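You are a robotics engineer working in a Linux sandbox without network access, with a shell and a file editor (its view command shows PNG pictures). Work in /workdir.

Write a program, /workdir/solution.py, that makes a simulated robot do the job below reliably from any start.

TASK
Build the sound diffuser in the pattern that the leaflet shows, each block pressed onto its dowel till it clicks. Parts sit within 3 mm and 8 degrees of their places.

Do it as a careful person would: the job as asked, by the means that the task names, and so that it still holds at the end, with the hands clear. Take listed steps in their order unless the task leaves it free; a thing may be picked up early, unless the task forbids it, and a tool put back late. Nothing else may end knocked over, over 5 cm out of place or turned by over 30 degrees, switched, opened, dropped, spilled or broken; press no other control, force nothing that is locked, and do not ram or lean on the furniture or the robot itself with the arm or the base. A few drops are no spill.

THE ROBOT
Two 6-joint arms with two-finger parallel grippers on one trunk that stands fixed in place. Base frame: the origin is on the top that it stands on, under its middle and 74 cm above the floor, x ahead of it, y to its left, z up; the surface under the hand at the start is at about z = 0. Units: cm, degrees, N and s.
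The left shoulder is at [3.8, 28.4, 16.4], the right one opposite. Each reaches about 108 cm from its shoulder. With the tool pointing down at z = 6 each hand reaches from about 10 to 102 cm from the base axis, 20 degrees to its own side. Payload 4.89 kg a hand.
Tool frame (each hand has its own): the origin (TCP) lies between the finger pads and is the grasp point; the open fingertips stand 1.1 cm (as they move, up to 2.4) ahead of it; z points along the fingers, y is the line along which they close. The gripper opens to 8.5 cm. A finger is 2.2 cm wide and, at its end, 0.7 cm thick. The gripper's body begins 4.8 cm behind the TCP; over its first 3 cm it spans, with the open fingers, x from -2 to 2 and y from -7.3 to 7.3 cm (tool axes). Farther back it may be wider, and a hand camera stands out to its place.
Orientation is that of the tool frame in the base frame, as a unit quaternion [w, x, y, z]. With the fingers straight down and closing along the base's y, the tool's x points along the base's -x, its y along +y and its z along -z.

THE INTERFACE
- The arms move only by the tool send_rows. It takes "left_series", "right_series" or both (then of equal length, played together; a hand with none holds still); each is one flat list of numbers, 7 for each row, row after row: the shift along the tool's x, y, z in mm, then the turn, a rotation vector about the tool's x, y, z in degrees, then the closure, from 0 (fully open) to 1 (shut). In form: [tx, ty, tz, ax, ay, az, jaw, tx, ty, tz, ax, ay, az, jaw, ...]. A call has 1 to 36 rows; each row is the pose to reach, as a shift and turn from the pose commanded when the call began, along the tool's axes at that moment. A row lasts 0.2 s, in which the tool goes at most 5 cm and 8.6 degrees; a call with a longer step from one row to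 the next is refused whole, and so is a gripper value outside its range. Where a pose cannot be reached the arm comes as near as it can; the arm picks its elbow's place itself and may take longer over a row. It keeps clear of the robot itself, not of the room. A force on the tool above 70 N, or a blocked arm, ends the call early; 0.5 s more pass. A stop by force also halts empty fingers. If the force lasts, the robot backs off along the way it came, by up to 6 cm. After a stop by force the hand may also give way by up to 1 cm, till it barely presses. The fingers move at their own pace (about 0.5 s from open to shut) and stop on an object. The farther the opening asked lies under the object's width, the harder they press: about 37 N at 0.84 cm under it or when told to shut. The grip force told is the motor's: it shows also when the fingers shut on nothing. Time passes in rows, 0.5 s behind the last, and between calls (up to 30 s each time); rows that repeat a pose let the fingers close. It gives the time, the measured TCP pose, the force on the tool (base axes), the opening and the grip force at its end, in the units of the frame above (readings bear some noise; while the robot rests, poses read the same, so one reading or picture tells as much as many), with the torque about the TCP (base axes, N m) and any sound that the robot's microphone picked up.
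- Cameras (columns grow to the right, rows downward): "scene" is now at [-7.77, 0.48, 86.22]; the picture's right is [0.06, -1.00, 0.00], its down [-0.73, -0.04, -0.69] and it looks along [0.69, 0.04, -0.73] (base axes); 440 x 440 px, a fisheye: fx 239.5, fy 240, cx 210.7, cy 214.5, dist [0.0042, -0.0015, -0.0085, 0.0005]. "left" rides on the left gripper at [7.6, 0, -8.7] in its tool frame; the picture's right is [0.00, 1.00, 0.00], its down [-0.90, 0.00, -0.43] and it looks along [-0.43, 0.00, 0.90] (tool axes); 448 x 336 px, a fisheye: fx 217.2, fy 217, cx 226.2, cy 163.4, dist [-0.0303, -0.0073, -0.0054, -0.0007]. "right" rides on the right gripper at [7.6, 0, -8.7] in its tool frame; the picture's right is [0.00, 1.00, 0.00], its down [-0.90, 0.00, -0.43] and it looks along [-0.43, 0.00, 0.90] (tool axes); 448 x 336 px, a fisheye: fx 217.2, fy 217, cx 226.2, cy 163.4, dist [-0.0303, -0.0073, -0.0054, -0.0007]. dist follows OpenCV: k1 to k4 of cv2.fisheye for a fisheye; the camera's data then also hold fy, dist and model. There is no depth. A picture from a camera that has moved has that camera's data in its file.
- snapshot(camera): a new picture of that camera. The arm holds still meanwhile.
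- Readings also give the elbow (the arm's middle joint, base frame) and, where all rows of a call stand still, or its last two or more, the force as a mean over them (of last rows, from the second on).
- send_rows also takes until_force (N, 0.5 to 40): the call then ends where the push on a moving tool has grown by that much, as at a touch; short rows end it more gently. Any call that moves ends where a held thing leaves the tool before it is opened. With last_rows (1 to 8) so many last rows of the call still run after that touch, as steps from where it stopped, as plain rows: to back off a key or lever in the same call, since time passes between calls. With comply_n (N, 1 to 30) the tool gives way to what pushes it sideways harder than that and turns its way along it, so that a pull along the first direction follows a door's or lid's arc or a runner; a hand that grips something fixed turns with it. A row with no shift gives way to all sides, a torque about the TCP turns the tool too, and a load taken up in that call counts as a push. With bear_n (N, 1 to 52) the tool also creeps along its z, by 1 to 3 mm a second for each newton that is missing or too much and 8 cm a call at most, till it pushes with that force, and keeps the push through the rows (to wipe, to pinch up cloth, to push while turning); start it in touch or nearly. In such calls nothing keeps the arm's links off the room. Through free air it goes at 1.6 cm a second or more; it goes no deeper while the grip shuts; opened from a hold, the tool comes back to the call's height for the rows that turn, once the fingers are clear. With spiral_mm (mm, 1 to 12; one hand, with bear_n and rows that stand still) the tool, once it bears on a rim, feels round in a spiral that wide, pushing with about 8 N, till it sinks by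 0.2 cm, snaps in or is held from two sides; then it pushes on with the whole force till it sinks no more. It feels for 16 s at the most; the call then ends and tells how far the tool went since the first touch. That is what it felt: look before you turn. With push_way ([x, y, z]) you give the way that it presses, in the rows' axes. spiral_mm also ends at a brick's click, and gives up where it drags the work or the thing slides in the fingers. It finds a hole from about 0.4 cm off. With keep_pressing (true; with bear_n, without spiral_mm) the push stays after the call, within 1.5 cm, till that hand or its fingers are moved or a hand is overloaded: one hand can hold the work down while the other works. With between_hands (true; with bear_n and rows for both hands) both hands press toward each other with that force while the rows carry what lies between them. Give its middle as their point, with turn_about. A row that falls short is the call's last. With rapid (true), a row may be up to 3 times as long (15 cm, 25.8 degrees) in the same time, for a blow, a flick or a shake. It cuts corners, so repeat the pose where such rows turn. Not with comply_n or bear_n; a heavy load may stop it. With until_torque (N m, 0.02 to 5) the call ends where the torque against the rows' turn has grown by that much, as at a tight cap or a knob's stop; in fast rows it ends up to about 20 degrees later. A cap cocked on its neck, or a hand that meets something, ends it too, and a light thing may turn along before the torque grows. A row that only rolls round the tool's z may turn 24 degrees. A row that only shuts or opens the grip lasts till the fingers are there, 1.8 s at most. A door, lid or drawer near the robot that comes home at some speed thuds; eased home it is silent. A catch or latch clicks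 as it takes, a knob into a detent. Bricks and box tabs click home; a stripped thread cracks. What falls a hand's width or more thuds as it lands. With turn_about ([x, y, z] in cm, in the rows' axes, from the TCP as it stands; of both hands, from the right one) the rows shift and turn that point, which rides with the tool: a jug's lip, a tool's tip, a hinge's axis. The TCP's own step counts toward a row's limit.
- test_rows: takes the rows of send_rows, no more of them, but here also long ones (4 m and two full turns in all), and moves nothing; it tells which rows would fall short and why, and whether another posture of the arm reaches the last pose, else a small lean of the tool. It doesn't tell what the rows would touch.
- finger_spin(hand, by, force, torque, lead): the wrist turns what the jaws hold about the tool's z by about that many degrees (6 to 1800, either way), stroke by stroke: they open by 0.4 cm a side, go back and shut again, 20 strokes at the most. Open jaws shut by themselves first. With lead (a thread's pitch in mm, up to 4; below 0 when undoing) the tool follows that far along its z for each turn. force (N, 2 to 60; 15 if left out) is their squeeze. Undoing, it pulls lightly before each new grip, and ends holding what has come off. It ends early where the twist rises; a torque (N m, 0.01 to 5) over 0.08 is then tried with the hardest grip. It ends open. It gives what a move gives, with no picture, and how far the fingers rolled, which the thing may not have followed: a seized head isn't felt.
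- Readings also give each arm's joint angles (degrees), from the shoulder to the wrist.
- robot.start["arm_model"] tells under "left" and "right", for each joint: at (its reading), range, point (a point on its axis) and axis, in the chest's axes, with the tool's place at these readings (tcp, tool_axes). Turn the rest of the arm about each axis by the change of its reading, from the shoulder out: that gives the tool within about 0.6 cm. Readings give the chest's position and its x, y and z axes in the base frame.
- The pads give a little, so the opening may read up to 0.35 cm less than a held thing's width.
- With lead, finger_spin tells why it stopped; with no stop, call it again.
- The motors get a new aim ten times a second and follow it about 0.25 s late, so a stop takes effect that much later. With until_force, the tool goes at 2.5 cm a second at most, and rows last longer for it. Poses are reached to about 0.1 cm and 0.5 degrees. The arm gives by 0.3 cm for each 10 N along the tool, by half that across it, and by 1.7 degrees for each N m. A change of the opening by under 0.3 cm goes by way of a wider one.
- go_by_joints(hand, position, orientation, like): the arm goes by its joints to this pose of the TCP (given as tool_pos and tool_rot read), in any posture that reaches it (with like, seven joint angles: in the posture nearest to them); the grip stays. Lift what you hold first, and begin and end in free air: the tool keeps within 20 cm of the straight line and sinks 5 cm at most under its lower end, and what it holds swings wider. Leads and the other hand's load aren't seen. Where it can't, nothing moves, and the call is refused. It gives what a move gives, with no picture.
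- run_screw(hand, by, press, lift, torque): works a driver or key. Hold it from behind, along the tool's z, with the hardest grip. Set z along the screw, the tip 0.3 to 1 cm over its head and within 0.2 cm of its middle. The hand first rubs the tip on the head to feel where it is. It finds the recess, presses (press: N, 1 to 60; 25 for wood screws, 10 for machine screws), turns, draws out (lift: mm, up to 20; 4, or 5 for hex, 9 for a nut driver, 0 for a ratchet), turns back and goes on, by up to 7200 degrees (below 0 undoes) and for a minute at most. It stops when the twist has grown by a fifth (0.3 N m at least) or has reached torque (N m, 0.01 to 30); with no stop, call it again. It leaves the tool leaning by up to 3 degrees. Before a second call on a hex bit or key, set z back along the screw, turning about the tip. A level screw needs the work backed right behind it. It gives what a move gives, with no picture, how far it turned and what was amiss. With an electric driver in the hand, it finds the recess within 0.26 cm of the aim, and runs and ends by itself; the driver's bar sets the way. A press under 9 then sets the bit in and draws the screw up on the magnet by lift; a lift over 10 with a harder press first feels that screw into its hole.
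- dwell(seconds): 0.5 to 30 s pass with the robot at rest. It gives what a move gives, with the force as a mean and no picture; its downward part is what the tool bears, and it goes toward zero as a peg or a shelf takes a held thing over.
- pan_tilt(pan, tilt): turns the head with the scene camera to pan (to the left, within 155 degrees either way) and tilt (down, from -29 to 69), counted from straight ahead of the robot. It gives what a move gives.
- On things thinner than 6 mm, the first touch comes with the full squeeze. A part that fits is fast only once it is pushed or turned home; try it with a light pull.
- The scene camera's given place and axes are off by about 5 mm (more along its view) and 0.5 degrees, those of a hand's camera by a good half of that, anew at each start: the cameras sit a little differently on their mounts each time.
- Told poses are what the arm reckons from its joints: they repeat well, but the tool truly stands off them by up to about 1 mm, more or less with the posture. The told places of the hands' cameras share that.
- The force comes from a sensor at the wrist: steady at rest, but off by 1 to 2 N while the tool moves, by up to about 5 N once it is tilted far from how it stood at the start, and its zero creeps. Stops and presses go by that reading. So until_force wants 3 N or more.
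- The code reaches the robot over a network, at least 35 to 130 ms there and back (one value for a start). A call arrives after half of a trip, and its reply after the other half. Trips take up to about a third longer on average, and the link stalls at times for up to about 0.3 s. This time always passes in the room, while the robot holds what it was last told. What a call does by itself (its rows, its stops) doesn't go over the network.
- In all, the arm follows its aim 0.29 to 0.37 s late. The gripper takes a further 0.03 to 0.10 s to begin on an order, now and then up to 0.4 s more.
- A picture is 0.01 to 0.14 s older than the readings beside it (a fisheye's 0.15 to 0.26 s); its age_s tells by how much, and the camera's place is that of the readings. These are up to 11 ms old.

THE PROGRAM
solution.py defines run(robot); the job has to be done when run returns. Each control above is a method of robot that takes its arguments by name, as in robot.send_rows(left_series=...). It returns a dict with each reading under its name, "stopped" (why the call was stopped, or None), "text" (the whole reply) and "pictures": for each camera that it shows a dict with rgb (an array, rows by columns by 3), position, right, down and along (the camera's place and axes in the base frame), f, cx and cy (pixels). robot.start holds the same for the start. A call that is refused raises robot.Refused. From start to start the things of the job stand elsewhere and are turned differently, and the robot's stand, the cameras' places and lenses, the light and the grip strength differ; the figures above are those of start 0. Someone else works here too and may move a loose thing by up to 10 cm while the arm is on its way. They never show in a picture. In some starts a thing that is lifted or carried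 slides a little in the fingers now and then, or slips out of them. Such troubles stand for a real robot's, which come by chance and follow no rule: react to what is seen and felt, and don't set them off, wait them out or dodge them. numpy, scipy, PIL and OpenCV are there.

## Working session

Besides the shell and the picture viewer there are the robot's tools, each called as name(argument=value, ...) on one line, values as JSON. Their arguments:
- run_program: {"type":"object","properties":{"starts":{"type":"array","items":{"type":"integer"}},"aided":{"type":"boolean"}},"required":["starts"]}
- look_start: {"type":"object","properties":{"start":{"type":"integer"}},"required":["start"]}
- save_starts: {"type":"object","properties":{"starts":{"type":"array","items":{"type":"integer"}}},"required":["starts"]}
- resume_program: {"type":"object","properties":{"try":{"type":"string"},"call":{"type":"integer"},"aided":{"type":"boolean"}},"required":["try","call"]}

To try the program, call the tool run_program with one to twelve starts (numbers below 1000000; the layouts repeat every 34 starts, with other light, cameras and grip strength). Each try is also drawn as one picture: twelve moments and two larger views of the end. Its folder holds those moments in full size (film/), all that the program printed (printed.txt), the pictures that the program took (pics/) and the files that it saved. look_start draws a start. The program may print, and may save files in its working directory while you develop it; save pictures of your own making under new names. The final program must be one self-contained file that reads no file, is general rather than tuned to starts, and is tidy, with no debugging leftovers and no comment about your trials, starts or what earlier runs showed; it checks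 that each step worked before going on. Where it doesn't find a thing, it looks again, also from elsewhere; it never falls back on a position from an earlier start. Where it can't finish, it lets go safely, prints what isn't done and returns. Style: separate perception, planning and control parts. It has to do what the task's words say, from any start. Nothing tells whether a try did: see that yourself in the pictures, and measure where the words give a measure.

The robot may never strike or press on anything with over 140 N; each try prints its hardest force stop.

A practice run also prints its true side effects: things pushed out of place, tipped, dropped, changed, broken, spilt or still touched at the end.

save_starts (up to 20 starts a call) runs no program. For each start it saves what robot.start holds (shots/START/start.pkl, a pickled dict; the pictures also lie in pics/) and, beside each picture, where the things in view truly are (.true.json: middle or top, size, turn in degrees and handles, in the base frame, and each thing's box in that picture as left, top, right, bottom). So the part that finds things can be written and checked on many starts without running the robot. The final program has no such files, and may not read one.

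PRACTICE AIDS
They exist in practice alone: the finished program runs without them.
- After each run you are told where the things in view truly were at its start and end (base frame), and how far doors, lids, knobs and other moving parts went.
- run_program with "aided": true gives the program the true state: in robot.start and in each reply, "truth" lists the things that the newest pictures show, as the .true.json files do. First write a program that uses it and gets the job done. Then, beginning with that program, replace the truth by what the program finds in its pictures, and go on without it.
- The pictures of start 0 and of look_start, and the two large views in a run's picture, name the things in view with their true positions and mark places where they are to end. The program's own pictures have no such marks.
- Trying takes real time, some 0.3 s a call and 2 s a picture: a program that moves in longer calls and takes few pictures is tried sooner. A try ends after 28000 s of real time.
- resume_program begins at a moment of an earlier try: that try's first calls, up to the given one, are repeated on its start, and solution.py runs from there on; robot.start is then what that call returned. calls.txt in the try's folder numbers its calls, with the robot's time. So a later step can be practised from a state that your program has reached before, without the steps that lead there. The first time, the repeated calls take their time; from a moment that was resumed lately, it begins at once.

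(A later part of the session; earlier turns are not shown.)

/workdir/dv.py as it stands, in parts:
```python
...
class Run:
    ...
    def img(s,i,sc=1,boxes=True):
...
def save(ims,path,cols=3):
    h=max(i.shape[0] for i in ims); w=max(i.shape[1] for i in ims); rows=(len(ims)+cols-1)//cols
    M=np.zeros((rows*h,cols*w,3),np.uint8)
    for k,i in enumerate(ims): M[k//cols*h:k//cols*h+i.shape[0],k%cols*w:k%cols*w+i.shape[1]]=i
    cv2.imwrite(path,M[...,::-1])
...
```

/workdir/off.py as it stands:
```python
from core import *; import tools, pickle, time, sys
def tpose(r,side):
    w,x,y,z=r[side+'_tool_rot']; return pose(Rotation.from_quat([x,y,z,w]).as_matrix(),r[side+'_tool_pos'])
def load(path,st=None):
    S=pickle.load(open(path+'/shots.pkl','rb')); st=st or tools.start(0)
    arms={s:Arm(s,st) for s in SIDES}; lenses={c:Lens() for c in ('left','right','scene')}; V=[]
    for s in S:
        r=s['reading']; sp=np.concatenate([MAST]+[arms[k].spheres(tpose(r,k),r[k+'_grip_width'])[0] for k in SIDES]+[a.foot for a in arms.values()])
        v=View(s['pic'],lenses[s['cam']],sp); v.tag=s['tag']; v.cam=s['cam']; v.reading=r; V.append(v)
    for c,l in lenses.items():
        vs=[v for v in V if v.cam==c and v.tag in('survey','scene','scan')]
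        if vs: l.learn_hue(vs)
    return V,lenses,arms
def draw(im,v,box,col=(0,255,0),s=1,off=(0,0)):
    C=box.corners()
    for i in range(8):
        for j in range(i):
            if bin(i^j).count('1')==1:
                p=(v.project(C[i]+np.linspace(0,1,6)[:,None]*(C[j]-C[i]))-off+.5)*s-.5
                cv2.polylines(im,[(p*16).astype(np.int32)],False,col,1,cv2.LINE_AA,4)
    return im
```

run_program(starts=[1,3,0,2,7,10,16,20])

```text
start 1: the program ran to its end; ended at 434 s after 214 calls; force stops 0; side effects: none; picture: runs/013_start1/film.png
truly, at the start (base frame, cm): diffuser frame middle [23.7, -7.4, 1.6], turned 41.0 degrees; diffuser block middle [32.6, 26.9, 2.6], turned 60.0 degrees; diffuser block middle [37.8, -35.2, 2.6], turned 1.0 degrees; diffuser block middle [26.9, 38.3, 2.1], turned -3.0 degrees; diffuser block middle [40.1, 27.2, 5.1], turned 56.0 degrees; diffuser block middle [26.6, 19.7, 5.1], turned -175.0 degrees; diffuser block middle [29.5, -27.0, 3.9], turned 31.0 degrees; diffuser block middle [45.4, 2.5, 2.3], turned 3.0 degrees; diffuser block middle [42.6, -27.2, 6.4], turned 131.0 degrees; diffuser block middle [19.5, 14.0, 6.4], turned -95.0 degrees; diffuser block middle [44.6, -39.7, 6.4], turned 125.0 degrees; diffuser leaflet middle [62.5, -10.6, 13.3], turned -91.0 degrees; block board middle [33.5, 22.5, 0.6], turned -90.0 degrees; block board middle [32.9, -38.8, 0.6], turned -92.0 degrees
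truly, at the end (base frame, cm): diffuser frame middle [23.7, -7.4, 1.6], turned 41.0 degrees; diffuser block middle [22.4, -16.8, 3.5], turned 41.0 degrees; diffuser block middle [23.4, -3.5, 3.5], turned 131.0 degrees; diffuser block middle [22.9, -10.2, 3.5], turned -139.0 degrees; diffuser block middle [17.1, -47.3, 3.9], turned 153.0 degrees; diffuser block middle [40.1, 27.2, 5.1], turned 56.0 degrees; diffuser block middle [12.1, -30.4, 2.3], turned 59.0 degrees; diffuser block middle [26.6, 19.7, 5.1], turned -175.0 degrees; diffuser block middle [30.0, -4.0, 4.8], turned 41.0 degrees; diffuser block middle [16.3, -9.7, 4.8], turned -49.0 degrees; diffuser block middle [42.6, -27.2, 6.4], turned 131.0 degrees; diffuser block middle [38.5, 14.1, 6.4], turned -60.0 degrees; diffuser block middle [44.6, -39.7, 6.4], turned 125.0 degrees
truly, parts that move: film viewer take-up reel turns from 0 (shut) to 360 (open) degrees: 0 at the start, 0 to 0 on the way, 0 at the end

start 3: the program ran to its end; ended at 1511 s after 634 calls; force stops 0; side effects: pressed on gear sockets with the arm or base; picture: runs/013_start3/film.png
truly, at the start (base frame, cm): diffuser frame middle [33.3, -2.5, 1.6], turned -109.0 degrees; diffuser block middle [56.5, 35.8, 1.5], turned -2.0 degrees; diffuser block middle [23.2, -20.7, 2.6], turned -16.0 degrees; diffuser block middle [44.1, 17.2, 2.6], turned -35.0 degrees; diffuser block middle [56.7, -36.5, 3.3], turned -159.0 degrees; diffuser block middle [39.7, 30.7, 5.1], turned -111.0 degrees; diffuser block middle [29.8, -54.0, 2.3], turned 170.0 degrees; diffuser block middle [46.6, 40.8, 5.1], turned -162.0 degrees; diffuser block middle [28.2, -33.3, 3.9], turned 12.0 degrees; diffuser block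 middle [29.8, 44.1, 3.3], turned -109.0 degrees; diffuser block middle [40.2, -19.9, 6.4], turned 161.0 degrees; diffuser block middle [19.4, 35.7, 5.3], turned 103.0 degrees; diffuser block middle [50.8, -55.3, 2.3], turned -68.0 degrees; diffuser leaflet middle [67.6, -3.2, 13.3], turned -90.0 degrees; block board middle [38.5, -33.5, 0.6], turned -90.0 degrees; block board middle [38.5, 27.5, 0.6], turned -90.0 degrees
truly, at the end (base frame, cm): diffuser frame middle [33.1, -2.6, 1.6], turned -109.0 degrees; diffuser block middle [29.4, 6.1, 3.5], turned 71.0 degrees; diffuser block middle [32.4, 0.2, 3.5], turned -19.0 degrees; diffuser block middle [35.3, -5.8, 3.5], turned -19.0 degrees; diffuser block middle [38.3, 3.1, 4.8], turned -109.0 degrees; diffuser block middle [27.9, 1.7, 6.0], turned -109.0 degrees; diffuser block middle [30.9, -4.3, 6.0], turned 161.0 degrees; diffuser block middle [33.8, -10.2, 6.0], turned 71.0 degrees; diffuser block middle [29.4, -8.7, 4.8], turned -19.0 degrees; diffuser block middle [26.4, -2.8, 4.8], turned 71.0 degrees; diffuser block middle [33.9, 4.6, 7.3], turned -109.0 degrees; diffuser block middle [36.8, -1.3, 7.3], turned 161.0 degrees; diffuser block middle [46.0, -37.9, 3.4], turned -119.0 degrees
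truly, parts that move: film viewer take-up reel turns from 0 (shut) to 360 (open) degrees: 0 at the start, 0 to 0 on the way, 0 at the end

start 0: the program ran to its end; ended at 259 s after 132 calls; force stops 0; side effects: dif block is still touched; picture: runs/013_start0/film.png
truly, at the start (base frame, cm): diffuser frame middle [22.1, 1.7, 1.6], turned 27.0 degrees; diffuser block middle [37.5, 46.4, 2.6], turned -179.0 degrees; diffuser block middle [15.8, -17.1, 2.0], turned -178.0 degrees; diffuser block middle [23.8, 31.3, 2.6], turned -21.0 degrees; diffuser block middle [52.0, -34.1, 3.3], turned -149.0 degrees; diffuser block middle [27.6, 42.1, 5.1], turned 37.0 degrees; diffuser block middle [27.8, -34.9, 5.1], turned -77.0 degrees; diffuser block middle [54.6, 32.9, 2.3], turned -35.0 degrees; diffuser block middle [40.5, -42.1, 3.9], turned 12.0 degrees; diffuser block middle [44.9, 13.0, 2.8], turned -154.0 degrees; diffuser block middle [22.5, -16.2, 6.4], turned 105.0 degrees; diffuser block middle [36.3, 29.9, 6.4], turned -14.0 degrees; diffuser block middle [57.0, -25.5, 2.3], turned -85.0 degrees; diffuser leaflet middle [62.4, 4.4, 13.3], turned -87.0 degrees; block board middle [33.5, 32.5, 0.6], turned -90.0 degrees; block board middle [33.5, -28.5, 0.6], turned -90.0 degrees
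truly, at the end (base frame, cm): diffuser frame middle [22.1, 1.7, 1.6], turned 27.0 degrees; diffuser block middle [37.5, 46.4, 13.5], turned -179.0 degrees; diffuser block middle [20.7, -0.8, 3.5], turned -153.0 degrees; diffuser block middle [22.8, 5.5, 3.5], turned 27.0 degrees; diffuser block middle [52.0, -34.1, 3.3], turned -149.0 degrees; diffuser block middle [27.6, 42.1, 5.1], turned 37.0 degrees; diffuser block middle [27.8, -34.9, 5.1], turned -77.0 degrees; diffuser block middle [54.6, 32.9, 2.3], turned -35.0 degrees; diffuser block middle [40.5, -42.1, 3.9], turned 12.0 degrees; diffuser block middle [44.9, 13.0, 2.8], turned -154.0 degrees; diffuser block middle [22.5, -16.2, 6.4], turned 105.0 degrees; diffuser block middle [36.3, 29.9, 6.4], turned -14.0 degrees; diffuser block middle [57.0, -25.5, 2.3], turned -85.0 degrees; block board middle [33.5, 32.5, 0.6], turned -90.0 degrees; film viewer take-up reel middle [26.2, -72.9, 26.0], turned to 0.0 degrees (shut 0.0, open 360.0); film viewer middle [27.0, -88.0, 22.0], turned 90.0 degrees
truly, parts that move: film viewer take-up reel turns from 0 (shut) to 360 (open) degrees: 0 at the start, 0 to 0 on the way, 0 at the end

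start 2: the program ran to its end; ended at 498 s after 256 calls; force stops 0; side effects: none; picture: runs/013_start2/film.png
truly, at the start (base frame, cm): diffuser frame middle [34.1, -6.8, 1.6], turned 0.0 degrees; diffuser block middle [47.6, 26.1, 2.6], turned -78.0 degrees; diffuser block middle [53.3, -44.5, 1.5], turned 17.0 degrees; diffuser block middle [41.9, 10.9, 2.6], turned -50.0 degrees; diffuser block middle [14.7, -56.4, 2.3], turned 48.0 degrees; diffuser block middle [32.0, 23.6, 5.1], turned 178.0 degrees; diffuser block middle [27.4, -26.1, 5.1], turned 5.0 degrees; diffuser block middle [28.1, 3.5, 3.5], turned 179.0 degrees; diffuser block middle [31.3, -49.5, 3.9], turned -90.0 degrees; diffuser block middle [16.8, 6.4, 3.3], turned -14.0 degrees; diffuser block middle [20.2, -37.1, 6.4], turned -175.0 degrees; diffuser block middle [42.5, 36.0, 6.4], turned -6.0 degrees; diffuser block middle [44.8, -51.9, 6.4], turned -121.0 degrees; diffuser leaflet middle [61.4, -9.9, 13.3], turned -88.0 degrees; block board middle [33.5, -38.5, 0.6], turned -90.0 degrees; block board middle [33.5, 22.5, 0.6], turned -90.0 degrees
truly, at the end (base frame, cm): diffuser frame middle [34.0, -6.8, 1.6], turned 0.0 degrees; diffuser block middle [36.4, -3.7, 3.5], turned -90.0 degrees; diffuser block middle [27.0, -13.1, 3.5], turned 90.0 degrees; diffuser block middle [31.7, -8.4, 3.5], turned -90.0 degrees; diffuser block middle [14.7, -56.4, 2.3], turned 48.0 degrees; diffuser block middle [32.0, 23.6, 5.1], turned 178.0 degrees; diffuser block middle [56.0, -43.9, 4.0], turned -60.0 degrees; diffuser block middle [40.9, -29.0, 5.1], turned 150.0 degrees; diffuser block middle [27.0, -3.7, 4.8], turned 89.0 degrees; diffuser block middle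 [41.1, -8.4, 4.8], turned 90.0 degrees; diffuser block middle [33.5, -59.1, 5.3], turned -180.0 degrees; diffuser block middle [42.5, 36.0, 6.4], turned -6.0 degrees; diffuser block middle [44.8, -51.9, 6.4], turned -121.0 degrees
truly, parts that move: film viewer take-up reel turns from 0 (shut) to 360 (open) degrees: 0 at the start, 0 to 0 on the way, 0 at the end

start 7: the program ran to its end; ended at 730 s after 393 calls; force stops 0; side effects: none; picture: runs/013_start7/film.png
truly, at the start (base frame, cm): diffuser frame middle [39.2, -3.8, 1.6], turned -89.0 degrees; diffuser block middle [31.6, 20.4, 2.6], turned -12.0 degrees; diffuser block middle [24.4, -38.6, 2.6], turned -176.0 degrees; diffuser block middle [45.1, 11.3, 2.0], turned -96.0 degrees; diffuser block middle [50.3, -46.7, 3.9], turned 115.0 degrees; diffuser block middle [23.5, 9.7, 2.8], turned 152.0 degrees; diffuser block middle [60.1, -27.4, 2.3], turned -72.0 degrees; diffuser block middle [35.7, 31.4, 5.1], turned 122.0 degrees; diffuser block middle [35.3, -45.2, 3.9], turned 51.0 degrees; diffuser block middle [45.9, 30.7, 3.9], turned 84.0 degrees; diffuser block middle [31.8, -16.2, 4.5], turned -89.0 degrees; diffuser block middle [54.6, 49.7, 2.3], turned -32.0 degrees; diffuser block middle [44.3, -27.5, 6.4], turned 157.0 degrees; diffuser leaflet middle [65.7, 2.0, 13.3], turned -92.0 degrees; block board middle [38.3, 27.6, 0.6], turned -91.0 degrees; block board middle [38.5, -33.5, 0.6], turned -90.0 degrees
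truly, at the end (base frame, cm): diffuser frame middle [39.1, -3.6, 1.6], turned -89.0 degrees; diffuser block middle [32.7, 3.3, 3.5], turned 91.0 degrees; diffuser block middle [37.5, -1.3, 3.5], turned -89.0 degrees; diffuser block middle [42.3, -6.0, 3.5], turned -89.0 degrees; diffuser block middle [37.6, -10.7, 4.8], turned 91.0 degrees; diffuser block middle [42.3, -10.6, 6.0], turned -89.0 degrees; diffuser block middle [56.1, -22.1, 3.0], turned -123.0 degrees; diffuser block middle [32.8, -1.4, 6.0], turned -179.0 degrees; diffuser block middle [32.9, -6.1, 4.8], turned 91.0 degrees; diffuser block middle [42.1, 3.4, 4.8], turned 91.0 degrees; diffuser block middle [18.4, -11.0, 5.3], turned -30.0 degrees; diffuser block middle [54.6, 49.7, 2.3], turned -32.0 degrees; diffuser block middle [43.4, -28.6, 6.4], turned 150.0 degrees
truly, parts that move: film viewer take-up reel turns from 0 (shut) to 360 (open) degrees: 0 at the start, 0 to 0 on the way, 0 at the end; gear table second top drawer slides from 0 (shut) to 400 (open) mm: 0 at the start, 0 to 0 on the way, 0 at the end

start 10: the program ran to its end; ended at 635 s after 327 calls; force stops 0; side effects: none; picture: runs/013_start10/film.png
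truly, at the start (base frame, cm): diffuser frame middle [41.3, 7.0, 1.6], turned -78.0 degrees; diffuser block middle [27.8, 32.4, 2.6], turned 116.0 degrees; diffuser block middle [32.2, -37.0, 2.4], turned -138.0 degrees; diffuser block middle [21.5, 17.9, 1.5], turned -101.0 degrees; diffuser block middle [37.5, -15.2, 3.9], turned -53.0 degrees; diffuser block middle [55.5, 32.0, 4.1], turned -104.0 degrees; diffuser block middle [28.3, -20.5, 5.1], turned 108.0 degrees; diffuser block middle [45.5, 25.1, 5.1], turned 80.0 degrees; diffuser block middle [28.2, -11.5, 3.9], turned 39.0 degrees; diffuser block middle [37.2, 39.8, 3.9], turned 180.0 degrees; diffuser block middle [36.7, -22.9, 6.4], turned 179.0 degrees; diffuser block middle [37.5, 26.2, 6.4], turned 50.0 degrees; diffuser block middle [51.5, -31.1, 6.4], turned -110.0 degrees; diffuser leaflet middle [67.8, 16.6, 13.3], turned -90.0 degrees; block board middle [35.9, 39.0, 0.6], turned -98.0 degrees; block board middle [36.9, -22.1, 0.6], turned -90.0 degrees
truly, at the end (base frame, cm): diffuser frame middle [41.1, 7.4, 1.6], turned -78.0 degrees; diffuser block middle [44.6, 5.7, 3.5], turned 103.0 degrees; diffuser block middle [39.0, 9.3, 3.5], turned 12.0 degrees; diffuser block middle [33.5, 12.9, 3.5], turned 12.0 degrees; diffuser block middle [35.4, 3.7, 4.8], turned -78.0 degrees; diffuser block middle [40.0, 4.7, 6.0], turned -168.0 degrees; diffuser block middle [45.6, 1.1, 6.0], turned 102.0 degrees; diffuser block middle [34.4, 8.3, 6.0], turned 12.0 degrees; diffuser block middle [42.6, 14.9, 4.8], turned 102.0 degrees; diffuser block middle [41.0, 0.1, 4.8], turned 12.0 degrees; diffuser block middle [43.6, 10.3, 7.3], turned -168.0 degrees; diffuser block middle [38.1, 13.9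, 7.3], turned 103.0 degrees; diffuser block middle [36.4, -0.9, 7.3], turned -168.0 degrees
truly, parts that move: film viewer take-up reel turns from 0 (shut) to 360 (open) degrees: 0 at the start, 0 to 0 on the way, 0 at the end

start 16: the program ran to its end; ended at 870 s after 424 calls; force stops 0; side effects: none; picture: runs/013_start16/film.png
truly, at the start (base frame, cm): diffuser frame middle [37.6, -6.6, 1.6], turned -91.0 degrees; diffuser block middle [27.6, 17.3, 2.6], turned -166.0 degrees; diffuser block middle [33.7, -29.6, 2.6], turned 95.0 degrees; diffuser block middle [19.3, 18.2, 1.5], turned 115.0 degrees; diffuser block middle [36.6, -43.2, 3.9], turned -56.0 degrees; diffuser block middle [44.2, 23.1, 5.1], turned -34.0 degrees; diffuser block middle [22.1, -17.0, 4.0], turned -20.0 degrees; diffuser block middle [46.3, 42.6, 2.3], turned -80.0 degrees; diffuser block middle [50.5, -49.3, 3.9], turned -151.0 degrees; diffuser block middle [20.3, 27.1, 3.3], turned 70.0 degrees; diffuser block middle [33.2, -19.6, 4.0], turned -91.0 degrees; diffuser block middle [34.3, 9.4, 6.4], turned -180.0 degrees; diffuser block middle [63.3, -31.2, 2.3], turned 13.0 degrees; diffuser leaflet middle [65.2, -6.4, 13.3], turned -89.0 degrees; block board middle [38.5, 22.5, 0.6], turned -90.0 degrees; block board middle [38.5, -38.5, 0.6], turned -90.0 degrees
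truly, at the end (base frame, cm): diffuser frame middle [37.4, -6.4, 1.6], turned -92.0 degrees; diffuser block middle [31.4, 0.8, 3.5], turned -93.0 degrees; diffuser block middle [40.5, -8.9, 3.5], turned 88.0 degrees; diffuser block middle [36.0, -4.0, 3.5], turned 88.0 degrees; diffuser block middle [35.6, -13.4, 4.8], turned -92.0 degrees; diffuser block middle [31.3, -3.9, 6.0], turned -2.0 degrees; diffuser block middle [40.3, -13.6, 6.0], turned -2.0 degrees; diffuser block middle [35.8, -8.7, 6.0], turned -92.0 degrees; diffuser block middle [31.1, -8.6, 4.8], turned -92.0 degrees; diffuser block middle [40.8, 0.5, 4.8], turned 88.0 degrees; diffuser block middle [40.7, -4.2, 7.3], turned -2.0 degrees; diffuser block middle [36.1, 0.7, 7.3], turned -92.0 degrees; diffuser block middle [30.9, -13.3, 7.3], turned -2.0 degrees
truly, parts that move: film viewer take-up reel turns from 0 (shut) to 360 (open) degrees: 0 at the start, 0 to 0 on the way, 0 at the end

start 20: the program ran to its end; ended at 857 s after 425 calls; force stops 0; side effects: none; picture: runs/013_start20/film.png
truly, at the start (base frame, cm): diffuser frame middle [34.8, -15.9, 1.6], turned -85.0 degrees; diffuser block middle [25.8, 28.4, 2.6], turned -100.0 degrees; diffuser block middle [17.7, -8.4, 1.5], turned -161.0 degrees; diffuser block middle [40.1, 20.4, 2.6], turned -50.0 degrees; diffuser block middle [53.2, -50.3, 2.8], turned 127.0 degrees; diffuser block middle [25.2, 1.2, 4.6], turned 141.0 degrees; diffuser block middle [15.2, -31.1, 4.0], turned -84.0 degrees; diffuser block middle [36.5, 34.6, 4.5], turned -154.0 degrees; diffuser block middle [27.8, -59.9, 3.3], turned -174.0 degrees; diffuser block middle [36.4, 2.4, 3.6], turned -25.0 degrees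; diffuser block middle [36.5, -38.6, 6.4], turned 74.0 degrees; diffuser block middle [9.8, 8.3, 2.3], turned 54.0 degrees; diffuser block middle [40.8, -64.5, 2.3], turned -164.0 degrees; diffuser leaflet middle [61.5, -7.5, 13.3], turned -91.0 degrees; block board middle [33.5, 17.5, 0.6], turned -90.0 degrees; block board middle [33.5, -43.5, 0.6], turned -90.0 degrees
truly, at the end (base frame, cm): diffuser frame middle [34.6, -15.9, 1.6], turned -85.0 degrees; diffuser block middle [27.7, -9.4, 3.5], turned -175.0 degrees; diffuser block middle [32.8, -13.7, 3.5], turned -175.0 degrees; diffuser block middle [37.9, -18.0, 3.5], turned -85.0 degrees; diffuser block middle [33.7, -23.1, 4.8], turned 5.0 degrees; diffuser block middle [28.1, -14.1, 6.0], turned 95.0 degrees; diffuser block middle [33.2, -18.4, 6.0], turned -85.0 degrees; diffuser block middle [38.3, -22.6, 6.0], turned -175.0 degrees; diffuser block middle [28.6, -18.8, 4.8], turned 5.0 degrees; diffuser block middle [37.1, -8.6, 4.8], turned 5.0 degrees; diffuser block middle [32.4, -9.0, 7.3], turned -175.0 degrees; diffuser block middle [29.0, -23.5, 7.3], turned 5.0 degrees; diffuser block middle [37.5, -13.3, 7.3], turned -85.0 degrees
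truly, parts that move: film viewer take-up reel turns from 0 (shut) to 360 (open) degrees: 0 at the start, 0 to 0 on the way, 0 at the end
```

```bash
cd /workdir; cat > sm <<'EOF'
#!/bin/bash
for d in runs/$1_start*; do s=${d#runs/}; echo "== $s"; ./lg $s | grep -E "PRINT|CRASH|END|LOSE|FINDFRAME|NO SEAT|Error|File|SHORT" | sed 's/PRINT //; s/Trying again: //' | awk '{k=$0; sub(/^\[[^]]*\] /,"",k); if (k!=p) print; p=k}' | cut -c1-${2:-150} | tail -${3:-12}; done
EOF
chmod +x sm; ./sm 013
```

```text
== 013_start0
[258 p45] Stopping: there is no room to put a block down
[258 p45] While clearing the hands: there is no room to put a block down
[258 p45] Not done: the dowels at (row, column) [(0, 0), (0, 1), (0, 3), (1, 0), (1, 2), (1, 3), (2, 0), (2, 1), (2, 2), (2, 3)] have no block.
[258 p45] END placed 2 calls 89 real 330 cpu 21
== 013_start1
[227 p38] SHORT r [46.57 -38.99 57.03] [47.05, -38.8, 56.97] [-14.4, -3.9, 0.0, 59.0, 54.5, 90.2, 0.4] t: 226.7
[430 p55] Stopping: no orange block can be found or reached
[434 p55] Not done: the dowels at (row, column) [(0, 1), (0, 3), (1, 0), (1, 2), (2, 1), (2, 2), (2, 3)] have no block.
[434 p55] END placed 5 calls 161 real 518 cpu 23
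== 013_start10
[421 p56] LOSE blue[55.55 31.95 4.14] t56 s0.67
[421 p56] the blue block wasn't grasped
[635 p75] All twelve blocks have clicked home.
[635 p75] END placed 12 calls 254 real 817 cpu 29
== 013_start16
[519 p63] the left hand didn't arrive: stopped in row 7 (left hand): the held thing left the tool; the commanded pose is now the measured one
[519 p63] A blue block has slipped out of the left hand.
[559 p68] the left hand didn't arrive: stopped in row 14 (left hand): the held thing left the tool; the commanded pose is now the measured one
[559 p68] A blue block has slipped out of the left hand.
[754 p85] the right hand didn't arrive: stopped in row 7 (right hand): the held thing left the tool; the commanded pose is now the measured one
[754 p85] A black block has slipped out of the right hand.
[870 p97] All twelve blocks have clicked home.
[870 p97] END placed 12 calls 329 real 950 cpu 36
== 013_start2
[361 p50] LOSE black[20.1 -37.08 6.35] t0 s0.89
[361 p50] a black block isn't where it was
[495 p65] Stopping: no orange block can be found or reached
[498 p65] Not done: the dowels at (row, column) [(0, 1), (0, 3), (1, 0), (1, 2), (2, 1), (2, 2), (2, 3)] have no block.
[498 p65] END placed 5 calls 193 real 603 cpu 26
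== 013_start20
[371 p52] LOSE orange[27.91 -59.97 3.27] t17 s0.98
[371 p52] a orange block isn't where it was
[447 p59] the left hand didn't arrive: stopped in row 7 (left hand): the held thing left the tool; the commanded pose is now the measured one
[447 p59] A blue block has slipped out of the left hand.
[857 p96] All twelve blocks have clicked home.
[857 p96] END placed 12 calls 331 real 1019 cpu 38
== 013_start3
[1460 p114] the right hand didn't arrive: stopped in row 16 (right hand): the arm was blocked (forearm on something outside); the commanded pose is no
[1462 p114] the right hand didn't arrive: stopped in row 3 (right hand): the arm was blocked (forearm on something outside); the commanded pose is now
[1472 p115] the right hand didn't arrive: stopped in row 4 (right hand): the arm was blocked (forearm on something outside); the commanded pose is now
[1474 p115] the right hand didn't arrive: stopped in row 3 (right hand): the arm was blocked (forearm on something outside); the commanded pose is now
[1482 p115] the right hand didn't arrive: stopped in row 16 (right hand): the arm was blocked (forearm on something outside); the commanded pose is no
[1484 p115] the right hand didn't arrive: stopped in row 3 (right hand): the arm was blocked (forearm on something outside); the commanded pose is now
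[1494 p116] the right hand didn't arrive: stopped in row 4 (right hand): the arm was blocked (forearm on something outside); the commanded pose is now
[1496 p116] the right hand didn't arrive: stopped in row 3 (right hand): the arm was blocked (forearm on something outside); the commanded pose is now
[1505 p116] the right hand didn't arrive: stopped in row 16 (right hand): the arm was blocked (forearm on something outside); the commanded pose is no
[1505 p116] Stopping: DEV LIMIT
[1511 p116] Not done: the dowels at (row, column) [(2, 3)] have no block.
[1511 p116] END placed 11 calls 520 real 1264 cpu 54
== 013_start7
[572 p72] the right hand didn't arrive: stopped in row 17 (right hand): the held thing left the tool; the commanded pose is now the measured one
[572 p72] A blue block has slipped out of the right hand.
[727 p91] Stopping: no blue block can be found or reached
[730 p91] Not done: the dowels at (row, column) [(0, 1), (1, 0), (1, 2), (2, 3)] have no block.
[730 p91] END placed 8 calls 304 real 897 cpu 37
```

```bash
cd /workdir && cat > tl <<'EOF'
#!/bin/bash
# tl run from to
./lg $1 | awk -F'[[ ]' -v a=$2 -v b=$3 '/^\[/ && $2+0>=a && $2+0<=b' | grep -vE "${4:-held|frame \(}" | sed "s/'//g" | cut -c1-${5:-150}
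EOF
chmod +x tl; ./tl 013_start0 235 260 xx | head -8; ./tl 013_start1 330 440; ./tl 013_start2 300 500
```

```text
[236 p42] look_at [37.59 43.86 1.92] 19 1 of 1
[236 p42] tracked cream[36.79 46.44 1.88] t90 s0.66 False 2
[241 p43] look_at [38.89 46.49 1.88] 19 1 of 1
[241 p43] tracked cream[37.68 46.18 2.63] t107 s0.66 False 1
[241 p43] pick (left, cream[37.68 46.18 2.63] t107 s0.66, 7.4, tilt, 49, pitch, 58) 0.1s
[247 p44] tracked cream[37.18 46.34 2.26] t97 s0.66 False 2
[247 p44] pick (left, cream[37.18 46.34 2.26] t97 s0.66, 7.4, tilt, 39, pitch, 58) 0.1s
[258 p45] held cream 0.74 30 [-3.03 0. 0.28] [0. -0.05 -0.01]
[330 p46] look_at [45.64 -0.8 2.25] 19 1 of 1
[330 p46] hole orange -1 0.055 t 90
[330 p46] tracked orange[45.52 2.59 2.25] t90 s0.89 True 8
[330 p46] pick (left, orange[45.52 2.59 2.25] t90 s0.89, 7.4, tilt, 45, pitch, 45) 0.2s
[340 p47] tracked orange[45.5 2.6 2.25] t90 s0.89 True 9
[340 p47] pick (left, orange[45.5 2.6 2.25] t90 s0.89, 7.4, tilt, 45, pitch, 45) 0.2s
[351 p48] set_down (([43.93, 4.8 , 4.09]), 45) 0.1s
[356 p49] set_down (([43.99, 4.9 , 4.11]), 45) 0.1s
[362 p49] send l 4 p [43.91, 4.87, 4.08] F [0.8, -1.3, -1.0] w 4.5 16 (left hand): F by as None
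[367 p49] pick (left, orange[43.42 3.97 2.75] t0 s0.89, 7.4, tilt, 0, pitch, 0) 0.4s
[371 p50] hole orange 1 0.054 t 0
[371 p50] tracked orange[43.46 4. 2.75] t0 s0.89 True 1
[371 p50] pick (left, orange[43.46 4. 2.75] t0 s0.89, 7.4, tilt, 0, pitch, 0) 0.4s
[396 p52] send l 12 p [16.26, -9.75, 6.96] F [-0.2, -0.6, 1.3] w 4.5 18 (left hand): F by as snap
[396 p52] ERR l orange [-0.05 -0.01 0.13] spirals 0 pitch 1
[402 p52] PLACED (0, 0) orange 5
[402 p52] pick (left, black[19.49 13.95 6.35] t0 s0.90, 7.4, tilt, 0, pitch, 0) 0.4s
[404 p53] hole black 1 -0.026 t 0
[404 p53] tracked black[19.46 13.99 6.35] t0 s0.90 True 8
[404 p53] pick (left, black[19.46 13.99 6.35] t0 s0.90, 7.4, tilt, 0, pitch, 0) 0.4s
[416 p54] set_down (([38.42, 14.08, 11.3]), 0) 0.1s
[419 p55] set_down (([38.44, 14.07, 11.3]), 0) 0.1s
[424 p55] send l 4 p [38.47, 14.1, 11.17] F [0.1, -0.6, 0.4] w 4.53 16 (left hand): F by as None
[430 p55] pick None 0.3s
[430 p55] PRINT Stopping: no orange block can be found or reached
[434 p55] PRINT Not done: the dowels at (row, column) [(0, 1), (0, 3), (1, 0), (1, 2), (2, 1), (2, 2), (2, 3)] have no block.
[434 p55] END placed 5 calls 161 real 518 cpu 23
[303 p46] send l 12 p [41.01, -8.36, 6.96] F [3.1, -0.8, -0.1] w 4.48 17 (left hand): F by as snap
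[303 p46] ERR l orange [-0.05 0.05 0.15] spirals 0 pitch 0
[308 p46] PLACED (1, 3) orange 4
[308 p46] pick (right, orange[31.19 -49.52 3.85] t0 s0.92, 7.4, tilt, 15, pitch, 15) 0.3s
[317 p47] hole orange 1 0.041 t 0
[317 p47] tracked orange[31.21 -49.52 3.85] t0 s0.92 True 8
[317 p47] pick (right, orange[31.21 -49.52 3.85] t0 s0.92, 7.4, tilt, 15, pitch, 15) 0.3s
[345 p49] send r 12 p [26.83, -3.65, 7.97] F [0.0, 0.5, 0.8] w 4.48 11 (right hand): F by a None
[348 p49] ERR r orange [-0.16 0.07 0.19] spirals 1 pitch 14
[353 p49] PLACED (0, 0) orange 5
[353 p49] pick (right, black[20.1 -37.08 6.35] t0 s0.89, 7.4, tilt, 32, pitch, 32) 0.4s
[361 p50] LOSE black[20.1 -37.08 6.35] t0 s0.89
[361 p50] PRINT Trying again: a black block isnt where it was
[373 p53] look_at [20.1 -37.08 3.] 36 3 of 3
[373 p53] add [20.1 -37.08 3.] {}
[373 p53] pick (right, black[21.17 -38.57 6.35] t0 s0.94, 7.4, tilt, 32, pitch, 32) 0.4s
[383 p54] hole black 1 -0.028 t 0
[383 p54] tracked black[21.18 -38.55 6.35] t0 s0.94 True 4
[383 p54] pick (right, black[21.18 -38.55 6.35] t0 s0.94, 7.4, tilt, 32, pitch, 32) 0.4s
[394 p55] set_down (([34.07, -59.06, 9.47]), 32) 0.2s
[398 p56] set_down (([34.11, -59.1 , 9.51]), 32) 0.2s
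[404 p56] send r 4 p [34.12, -59.09, 9.32] F [-1.9, -2.2, 2.0] w 4.48 16 (right hand): F by a None
[409 p56] pick (right, blue[27.32 -26.17 5.1] t0 s0.98, 7.4, tilt, 15, pitch, 15) 0.3s
[413 p57] hole blue 1 0.035 t 0
[413 p57] tracked blue[27.33 -26.11 5.1] t0 s0.98 True 8
[413 p57] pick (right, blue[27.33 -26.11 5.1] t0 s0.98, 7.4, tilt, 15, pitch, 15) 0.3s
[424 p58] set_down (([55.98, -44.19, 7.66]), 15) 0.2s
[428 p59] set_down (([56.04, -44.12, 7.75]), 14) 0.2s
[434 p59] send r 4 p [56.01, -44.07, 7.52] F [-1.3, -0.2, 1.0] w 4.51 17 (right hand): F by a None
[440 p59] pick (right, blue[40.99 -28.97 5.1] t0 s0.95, 7.4, tilt, 0, pitch, 0) 0.3s
[443 p60] hole blue 1 0.039 t 0
[443 p60] tracked blue[41.09 -29.01 5.1] t0 s0.95 True 1
[443 p60] pick (right, blue[41.09 -29.01 5.1] t0 s0.95, 7.4, tilt, 0, pitch, 0) 0.3s
[454 p61] set_down (([40.9 , -29.03, 8.79]), 0) 0.2s
[457 p62] set_down (([40.91, -29.06, 8.76]), 1) 0.2s
[463 p62] send r 4 p [40.89, -29.14, 8.64] F [-0.2, 0.1, 0.6] w 4.48 16 (right hand): F by a None
[468 p62] pick (right, blue[40.98 -29.08 5.1] t0 s0.95, 7.4, tilt, 0, pitch, 0) 0.3s
[470 p63] hole blue 1 0.059 t 0
[470 p63] tracked blue[40.97 -29.09 5.1] t0 s0.95 True 1
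[470 p63] pick (right, blue[40.97 -29.09 5.1] t0 s0.95, 7.4, tilt, 0, pitch, 0) 0.3s
[481 p64] set_down (([40.84, -28.98, 8.72]), 1) 0.2s
[484 p65] set_down (([40.84, -29.01, 8.72]), 1) 0.2s
[490 p65] send r 4 p [40.83, -28.96, 8.59] F [-0.3, -0.5, 0.3] w 4.48 16 (right hand): F by a None
[495 p65] pick None 0.1s
[495 p65] PRINT Stopping: no orange block can be found or reached
[498 p65] PRINT Not done: the dowels at (row, column) [(0, 1), (0, 3), (1, 0), (1, 2), (2, 1), (2, 2), (2, 3)] have no block.
[498 p65] END placed 5 calls 193 real 603 cpu 26
```

```bash
cd /workdir && ./tl 013_start3 590 800 | head -40; ./tl 013_start7 520 730
```

```text
[592 p71] PLACED (1, 2) blue 9
[592 p71] pick (right, black[19.26 35.68 5.25] t0 s0.73, 7.4, tilt, 0, pitch, 0) 0.4s
[600 p72] hole black 1 -0.003 t 0
[600 p72] tracked black[19.61 35.5 5.25] t0 s0.73 True 1
[600 p72] pick (right, black[19.61 35.5 5.25] t0 s0.73, 7.4, tilt, 0, pitch, 0) 0.3s
[626 p74] send r 12 p [36.83, -1.34, 13.04] F [-0.1, -0.3, 1.1] w 4.48 11 (right hand): F by a None
[630 p74] ERR r black [-0.12 0.04 0.17] spirals 1 pitch 0
[635 p74] PLACED (0, 1) black 10
[635 p74] pick (right, black[40.22 -20.1 6.35] t0 s0.83, 7.4, tilt, 0, pitch, 0) 0.4s
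[637 p75] hole black 1 0.053 t 0
[637 p75] tracked black[40.25 -20.1 6.35] t0 s0.83 True 8
[637 p75] pick (right, black[40.25 -20.1 6.35] t0 s0.83, 7.4, tilt, 0, pitch, 0) 0.3s
[666 p77] send r 12 p [33.91, 4.71, 11.96] F [0.1, 0.5, 0.9] w 4.48 18 (right hand): F by a snap
[666 p77] ERR r black [-0.06 0.03 0.12] spirals 0 pitch 1
[670 p77] PLACED (1, 0) black 11
[670 p77] pick (right, black[50.72 -55.38 2.25] t90 s0.91, 7.4, tilt, 32, pitch, 58) 0.1s
[675 p78] look_at [48.57 -49.94 2.25] 19 1 of 1
[675 p78] hole black 1 0.874 t 90
[675 p78] tracked black[50.74 -55.36 2.25] t90 s0.91 True 8
[675 p78] pick (right, black[50.74 -55.36 2.25] t90 s0.91, 7.4, tilt, 15, pitch, 105) 0.2s
[680 p79] hole black -1 0.447 t 90
[680 p79] tracked black[50.78 -55.39 2.25] t90 s0.91 True 9
[680 p79] pick (right, black[50.78 -55.39 2.25] t90 s0.91, 7.4, tilt, 15, pitch, 105) 0.2s
[690 p80] set_down (([47.58, -37.59, 4.56]), 15) 0.2s
[694 p81] set_down (([47.57, -35.08, 4.59]), 15) 0.2s
[700 p81] send r 4 p [47.53, -35.12, 4.61] F [1.3, -0.8, -1.1] w 4.52 15 (right hand): F by a None
[705 p81] pick (right, black[45.95 -38.03 3.35] t90 s0.91, 7.4, tilt, 32, pitch, 58) 0.1s
[709 p82] tracked black[46.01 -37.94 3.35] t90 s0.91 True 1
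[709 p82] pick (right, black[46.01 -37.94 3.35] t90 s0.91, 7.4, tilt, 45, pitch, 45) 0.1s
[709 p82] pick (right, black[46.01 -37.94 3.35] t90 s0.91, 7.4, tilt, 45, pitch, 45) 0.1s
[711 p82] send r p [41.76, -44.2, 9.74] F [-2.4, 1.3, 0.8] w 8.52 4 (right hand): the arm was blocked (forearm on something outside); the commanded po
[711 p82] PRINT Trying again: the right hand didnt arrive: stopped in row 4 (right hand): the arm was blocked (forearm on something outside); the comm
[711 p82] pick (right, black[46.01 -37.94 3.35] t90 s0.91, 7.4, tilt, 32, pitch, 58) 0.1s
[719 p83] hole black 1 0.083 t 90
[719 p83] tracked black[45.98 -37.9 3.35] t90 s0.91 True 2
[719 p83] pick (right, black[45.98 -37.9 3.35] t90 s0.91, 7.4, tilt, 45, pitch, 45) 0.1s
[719 p83] pick (right, black[45.98 -37.9 3.35] t90 s0.91, 7.4, tilt, 45, pitch, 45) 0.1s
[722 p83] send r p [41.45, -44.01, 9.69] F [-2.1, 1.5, 1.2] w 8.52 4 (right hand): the arm was blocked (forearm on something outside); the commanded p
[722 p83] PRINT Trying again: the right hand didnt arrive: stopped in row 4 (right hand): the arm was blocked (forearm on something outside); the comm
[722 p83] pick (right, black[45.98 -37.9 3.35] t90 s0.91, 7.4, tilt, 45, pitch, 45) 0.1s
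[522 p67] pick (right, blue[58.64 -51.01 2.25] t90 s0.93, 7.4, tilt, 45, pitch, 45) 0.1s
[526 p68] tracked blue[58.55 -51.09 2.25] t90 s0.93 True 1
[526 p68] pick (right, blue[58.55 -51.09 2.25] t90 s0.93, 7.4, tilt, 45, pitch, 45) 0.1s
[536 p69] set_down (([58.37, -50.03, 6.5]), 45) 0.2s
[543 p70] set_down (([58.39, -50.21, 6.71]), 45) 0.2s
[548 p70] send r 4 p [58.36, -50.29, 6.66] F [2.6, 0.8, -0.9] w 4.52 16 (right hand): F by a None
[554 p70] pick (right, blue[58.48 -51.09 4.] t0 s0.93, 7.4, tilt, 0, pitch, 0) 0.3s
[557 p71] hole blue 1 0.026 t 0
[557 p71] tracked blue[58.49 -51.17 4.] t0 s0.93 True 1
[557 p71] pick (right, blue[58.49 -51.17 4.] t0 s0.93, 7.4, tilt, 0, pitch, 0) 0.3s
[572 p72] PRINT A blue block has slipped out of the right hand.
[586 p75] look_at [37.8 -6. 3.] 36 3 of 3
[586 p75] add [37.8 -6. 3.] {}
[586 p75] pick (right, blue[56.41 -22.27 2.84] t83 s0.67, 5.6, tilt, 39, pitch, 45) 0.1s
[593 p76] look_at [52.61 -19.73 3.39] 19 1 of 1
[593 p76] hole blue 1 1.09 t 82
[593 p76] tracked blue[56.43 -22.22 2.6] t98 s0.67 True 2
[593 p76] pick (right, black[44.39 -27.64 6.35] t0 s0.89, 7.4, tilt, 0, pitch, 0) 0.4s
[596 p77] hole black 1 0.005 t 0
[596 p77] tracked black[44.36 -27.41 6.35] t0 s0.89 True 8
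[596 p77] pick (right, black[44.36 -27.41 6.35] t0 s0.89, 7.4, tilt, 0, pitch, 0) 0.4s
[607 p78] set_down (([43.41, -28.66, 11.22]), 1) 0.2s
[610 p79] set_down (([43.38, -28.66, 11.26]), 1) 0.2s
[615 p79] send r 4 p [43.46, -28.67, 11.07] F [1.7, 1.3, 1.1] w 4.52 16 (right hand): F by a None
[620 p79] pick (right, black[18.48 -11.09 5.25] t0 s0.87, 7.4, tilt, 0, pitch, 0) 0.5s
[623 p80] hole black 1 0.02 t 0
[623 p80] tracked black[18.74 -11.04 5.25] t0 s0.87 True 1
[623 p80] pick (right, black[18.74 -11.04 5.25] t0 s0.87, 7.4, tilt, 0, pitch, 0) 0.5s
[634 p81] set_down (([18.31, -11.11, 10.11]), 1) 0.2s
[636 p82] set_down (([18.31, -11.13, 10.13]), 1) 0.1s
[642 p82] send r 4 p [18.27, -11.08, 9.93] F [0.9, 2.1, 0.6] w 4.48 16 (right hand): F by a None
[647 p82] pick (right, black[43.58 -28.52 6.35] t0 s0.89, 7.4, tilt, 0, pitch, 0) 0.5s
[650 p83] hole black 1 0.011 t 0
[650 p83] tracked black[43.52 -28.52 6.35] t0 s0.89 True 1
[650 p83] pick (right, black[43.52 -28.52 6.35] t0 s0.89, 7.4, tilt, 0, pitch, 0) 0.5s
[661 p84] set_down (([43.4 , -28.66, 11.25]), 0) 0.1s
[663 p85] set_down (([43.44, -28.67, 11.22]), 0) 0.1s
[669 p85] send r 4 p [43.52, -28.63, 11.05] F [1.7, 1.9, 0.5] w 4.52 16 (right hand): F by a None
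[674 p85] pick (right, black[18.47 -10.93 5.25] t0 s0.87, 7.4, tilt, 0, pitch, 0) 0.5s
[677 p86] hole black 1 0.008 t 0
[677 p86] tracked black[18.41 -10.89 5.25] t0 s0.87 True 1
[677 p86] pick (right, black[18.41 -10.89 5.25] t0 s0.87, 7.4, tilt, 0, pitch, 0) 0.4s
[687 p87] set_down (([18.36, -11.13, 10.06]), 0) 0.2s
[690 p88] set_down (([18.35, -11.13, 10.04]), 0) 0.1s
[695 p88] send r 4 p [18.36, -11.11, 9.9] F [1.0, 1.9, -0.3] w 4.48 15 (right hand): F by a None
[700 p88] pick (right, black[43.56 -28.48 6.35] t0 s0.89, 7.4, tilt, 0, pitch, 0) 0.4s
[703 p89] hole black 1 -0.006 t 0
[703 p89] tracked black[43.53 -28.48 6.35] t0 s0.89 True 1
[703 p89] pick (right, black[43.53 -28.48 6.35] t0 s0.89, 7.4, tilt, 0, pitch, 0) 0.4s
[714 p90] set_down (([43.39, -28.69, 11.19]), 1) 0.1s
[717 p91] set_down (([43.33, -28.62, 11.22]), 1) 0.1s
[722 p91] send r 4 p [43.3, -28.62, 11.03] F [1.0, 1.8, 0.5] w 4.48 16 (right hand): F by a None
[727 p91] pick None 0.3s
[727 p91] PRINT Stopping: no blue block can be found or reached
[730 p91] PRINT Not done: the dowels at (row, column) [(0, 1), (1, 0), (1, 2), (2, 3)] have no block.
[730 p91] END placed 8 calls 304 real 897 cpu 37
```

```bash
cd /workdir && ./lg 013_start0 | sed -n 5,17p | cut -c1-100; ./tl 013_start0 100 237 | head -30; python3 - <<'EOF'
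from dv import *
R=Run('013_start0')
save([R.img(i,1,True) for i in (30,31,40,41,43,44)],'v/a.png',3)
EOF
```

```text
[103 p30] survey ((-58.0), (59.0)) [22.75 0.26] 26.5 aoabecubabecubaoecubaoab [([0.09, 0.75, -0.]), 
 orange[51.97 -34.09 3.19] t17 s0.94
 orange[40.43 -42.13 3.85] t0 s0.93
 orange[44.59 12.65 2.75] t0 s0.69
 blue[27.74 -34.93 5.1] t0 s1.00
 blue[54.23 32.47 2.25] t90 s0.96
 blue[27.27 41.83 5.1] t0 s0.85
 black[56.99 -25.52 2.25] t90 s0.84
 black[22.49 -16.28 6.35] t0 s0.79
 black[36.03 29.55 6.35] t0 s0.73
 cream[37.07 45.98 2.6] t0 s0.66
 cream[15.76 -17.22 1.93] t16 s0.58
 cream[23.75 30.8 2.6] t0 s0.54
[103 p30] look_at [22.94 0.65 2.] 25 3 of 3
[103 p30] add None {}
[103 p30] survey ((-58.0), (59.0)) [22.75 0.26] 26.5 aoabecubabecubaoecubaoab [([0.09, 0.75, -0.]), ([0.26, -0.15, 0.06]), ([0., 0., 0.])] 
[126 p32] look_at [23.75 30.8 2.6] 26 2 of 2
[140 p34] look_at [15.76 -17.22 1.93] 26 2 of 2
[140 p34] pick (left, cream[37.07 45.98 2.6] t0 s0.66, 7.4, tilt, 0, pitch, 0) 0.5s
[148 p35] tracked cream[37.56 45.96 2.07] t86 s0.66 False 1
[148 p35] pick (right, cream[23.84 31.19 2.6] t0 s0.99, 7.4, tilt, 0, pitch, 0) 0.4s
[148 p35] pick (right, cream[23.84 31.19 2.6] t0 s0.99, 7.4, tilt, 0, pitch, 0) 0.4s
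[161 p36] hole cream 1 -0.024 t 0
[161 p36] tracked cream[23.83 31.23 2.6] t0 s0.99 True 3
[161 p36] pick (right, cream[23.83 31.23 2.6] t0 s0.99, 7.4, tilt, 0, pitch, 0) 0.4s
[184 p38] send r 12 p [22.81, 5.54, 5.44] F [0.3, 0.2, 0.6] w 4.51 17 (right hand): F by a snap
[184 p38] ERR r cream [-0.08 -0.02 0.08] spirals 0 pitch 0
[189 p38] PLACED (0, 2) cream 1
[189 p38] pick (left, cream[15.74 -17.12 1.97] t16 s0.93, 7.4, tilt, 2, pitch, 15) 0.4s
[201 p39] hole cream 1 0.002 t 15
[201 p39] tracked cream[15.79 -17.16 2.21] t15 s0.93 True 3
[201 p39] pick (left, cream[15.79 -17.16 2.21] t15 s0.93, 7.4, tilt, 1, pitch, 15) 0.4s
[223 p41] send l 12 p [20.95, -0.74, 6.4] F [0.7, -0.2, 2.5] w 4.48 10 (left hand): F by as None
[227 p41] ERR l cream [-0.25 -0.05 0.03] spirals 1 pitch 15
[232 p41] PLACED (1, 1) cream 2
[232 p41] pick (left, cream[37.56 45.96 2.07] t86 s0.66, 7.4, tilt, 28, pitch, 58) 0.1s
[236 p42] look_at [37.59 43.86 1.92] 19 1 of 1
[236 p42] tracked cream[36.79 46.44 1.88] t90 s0.66 False 2
```

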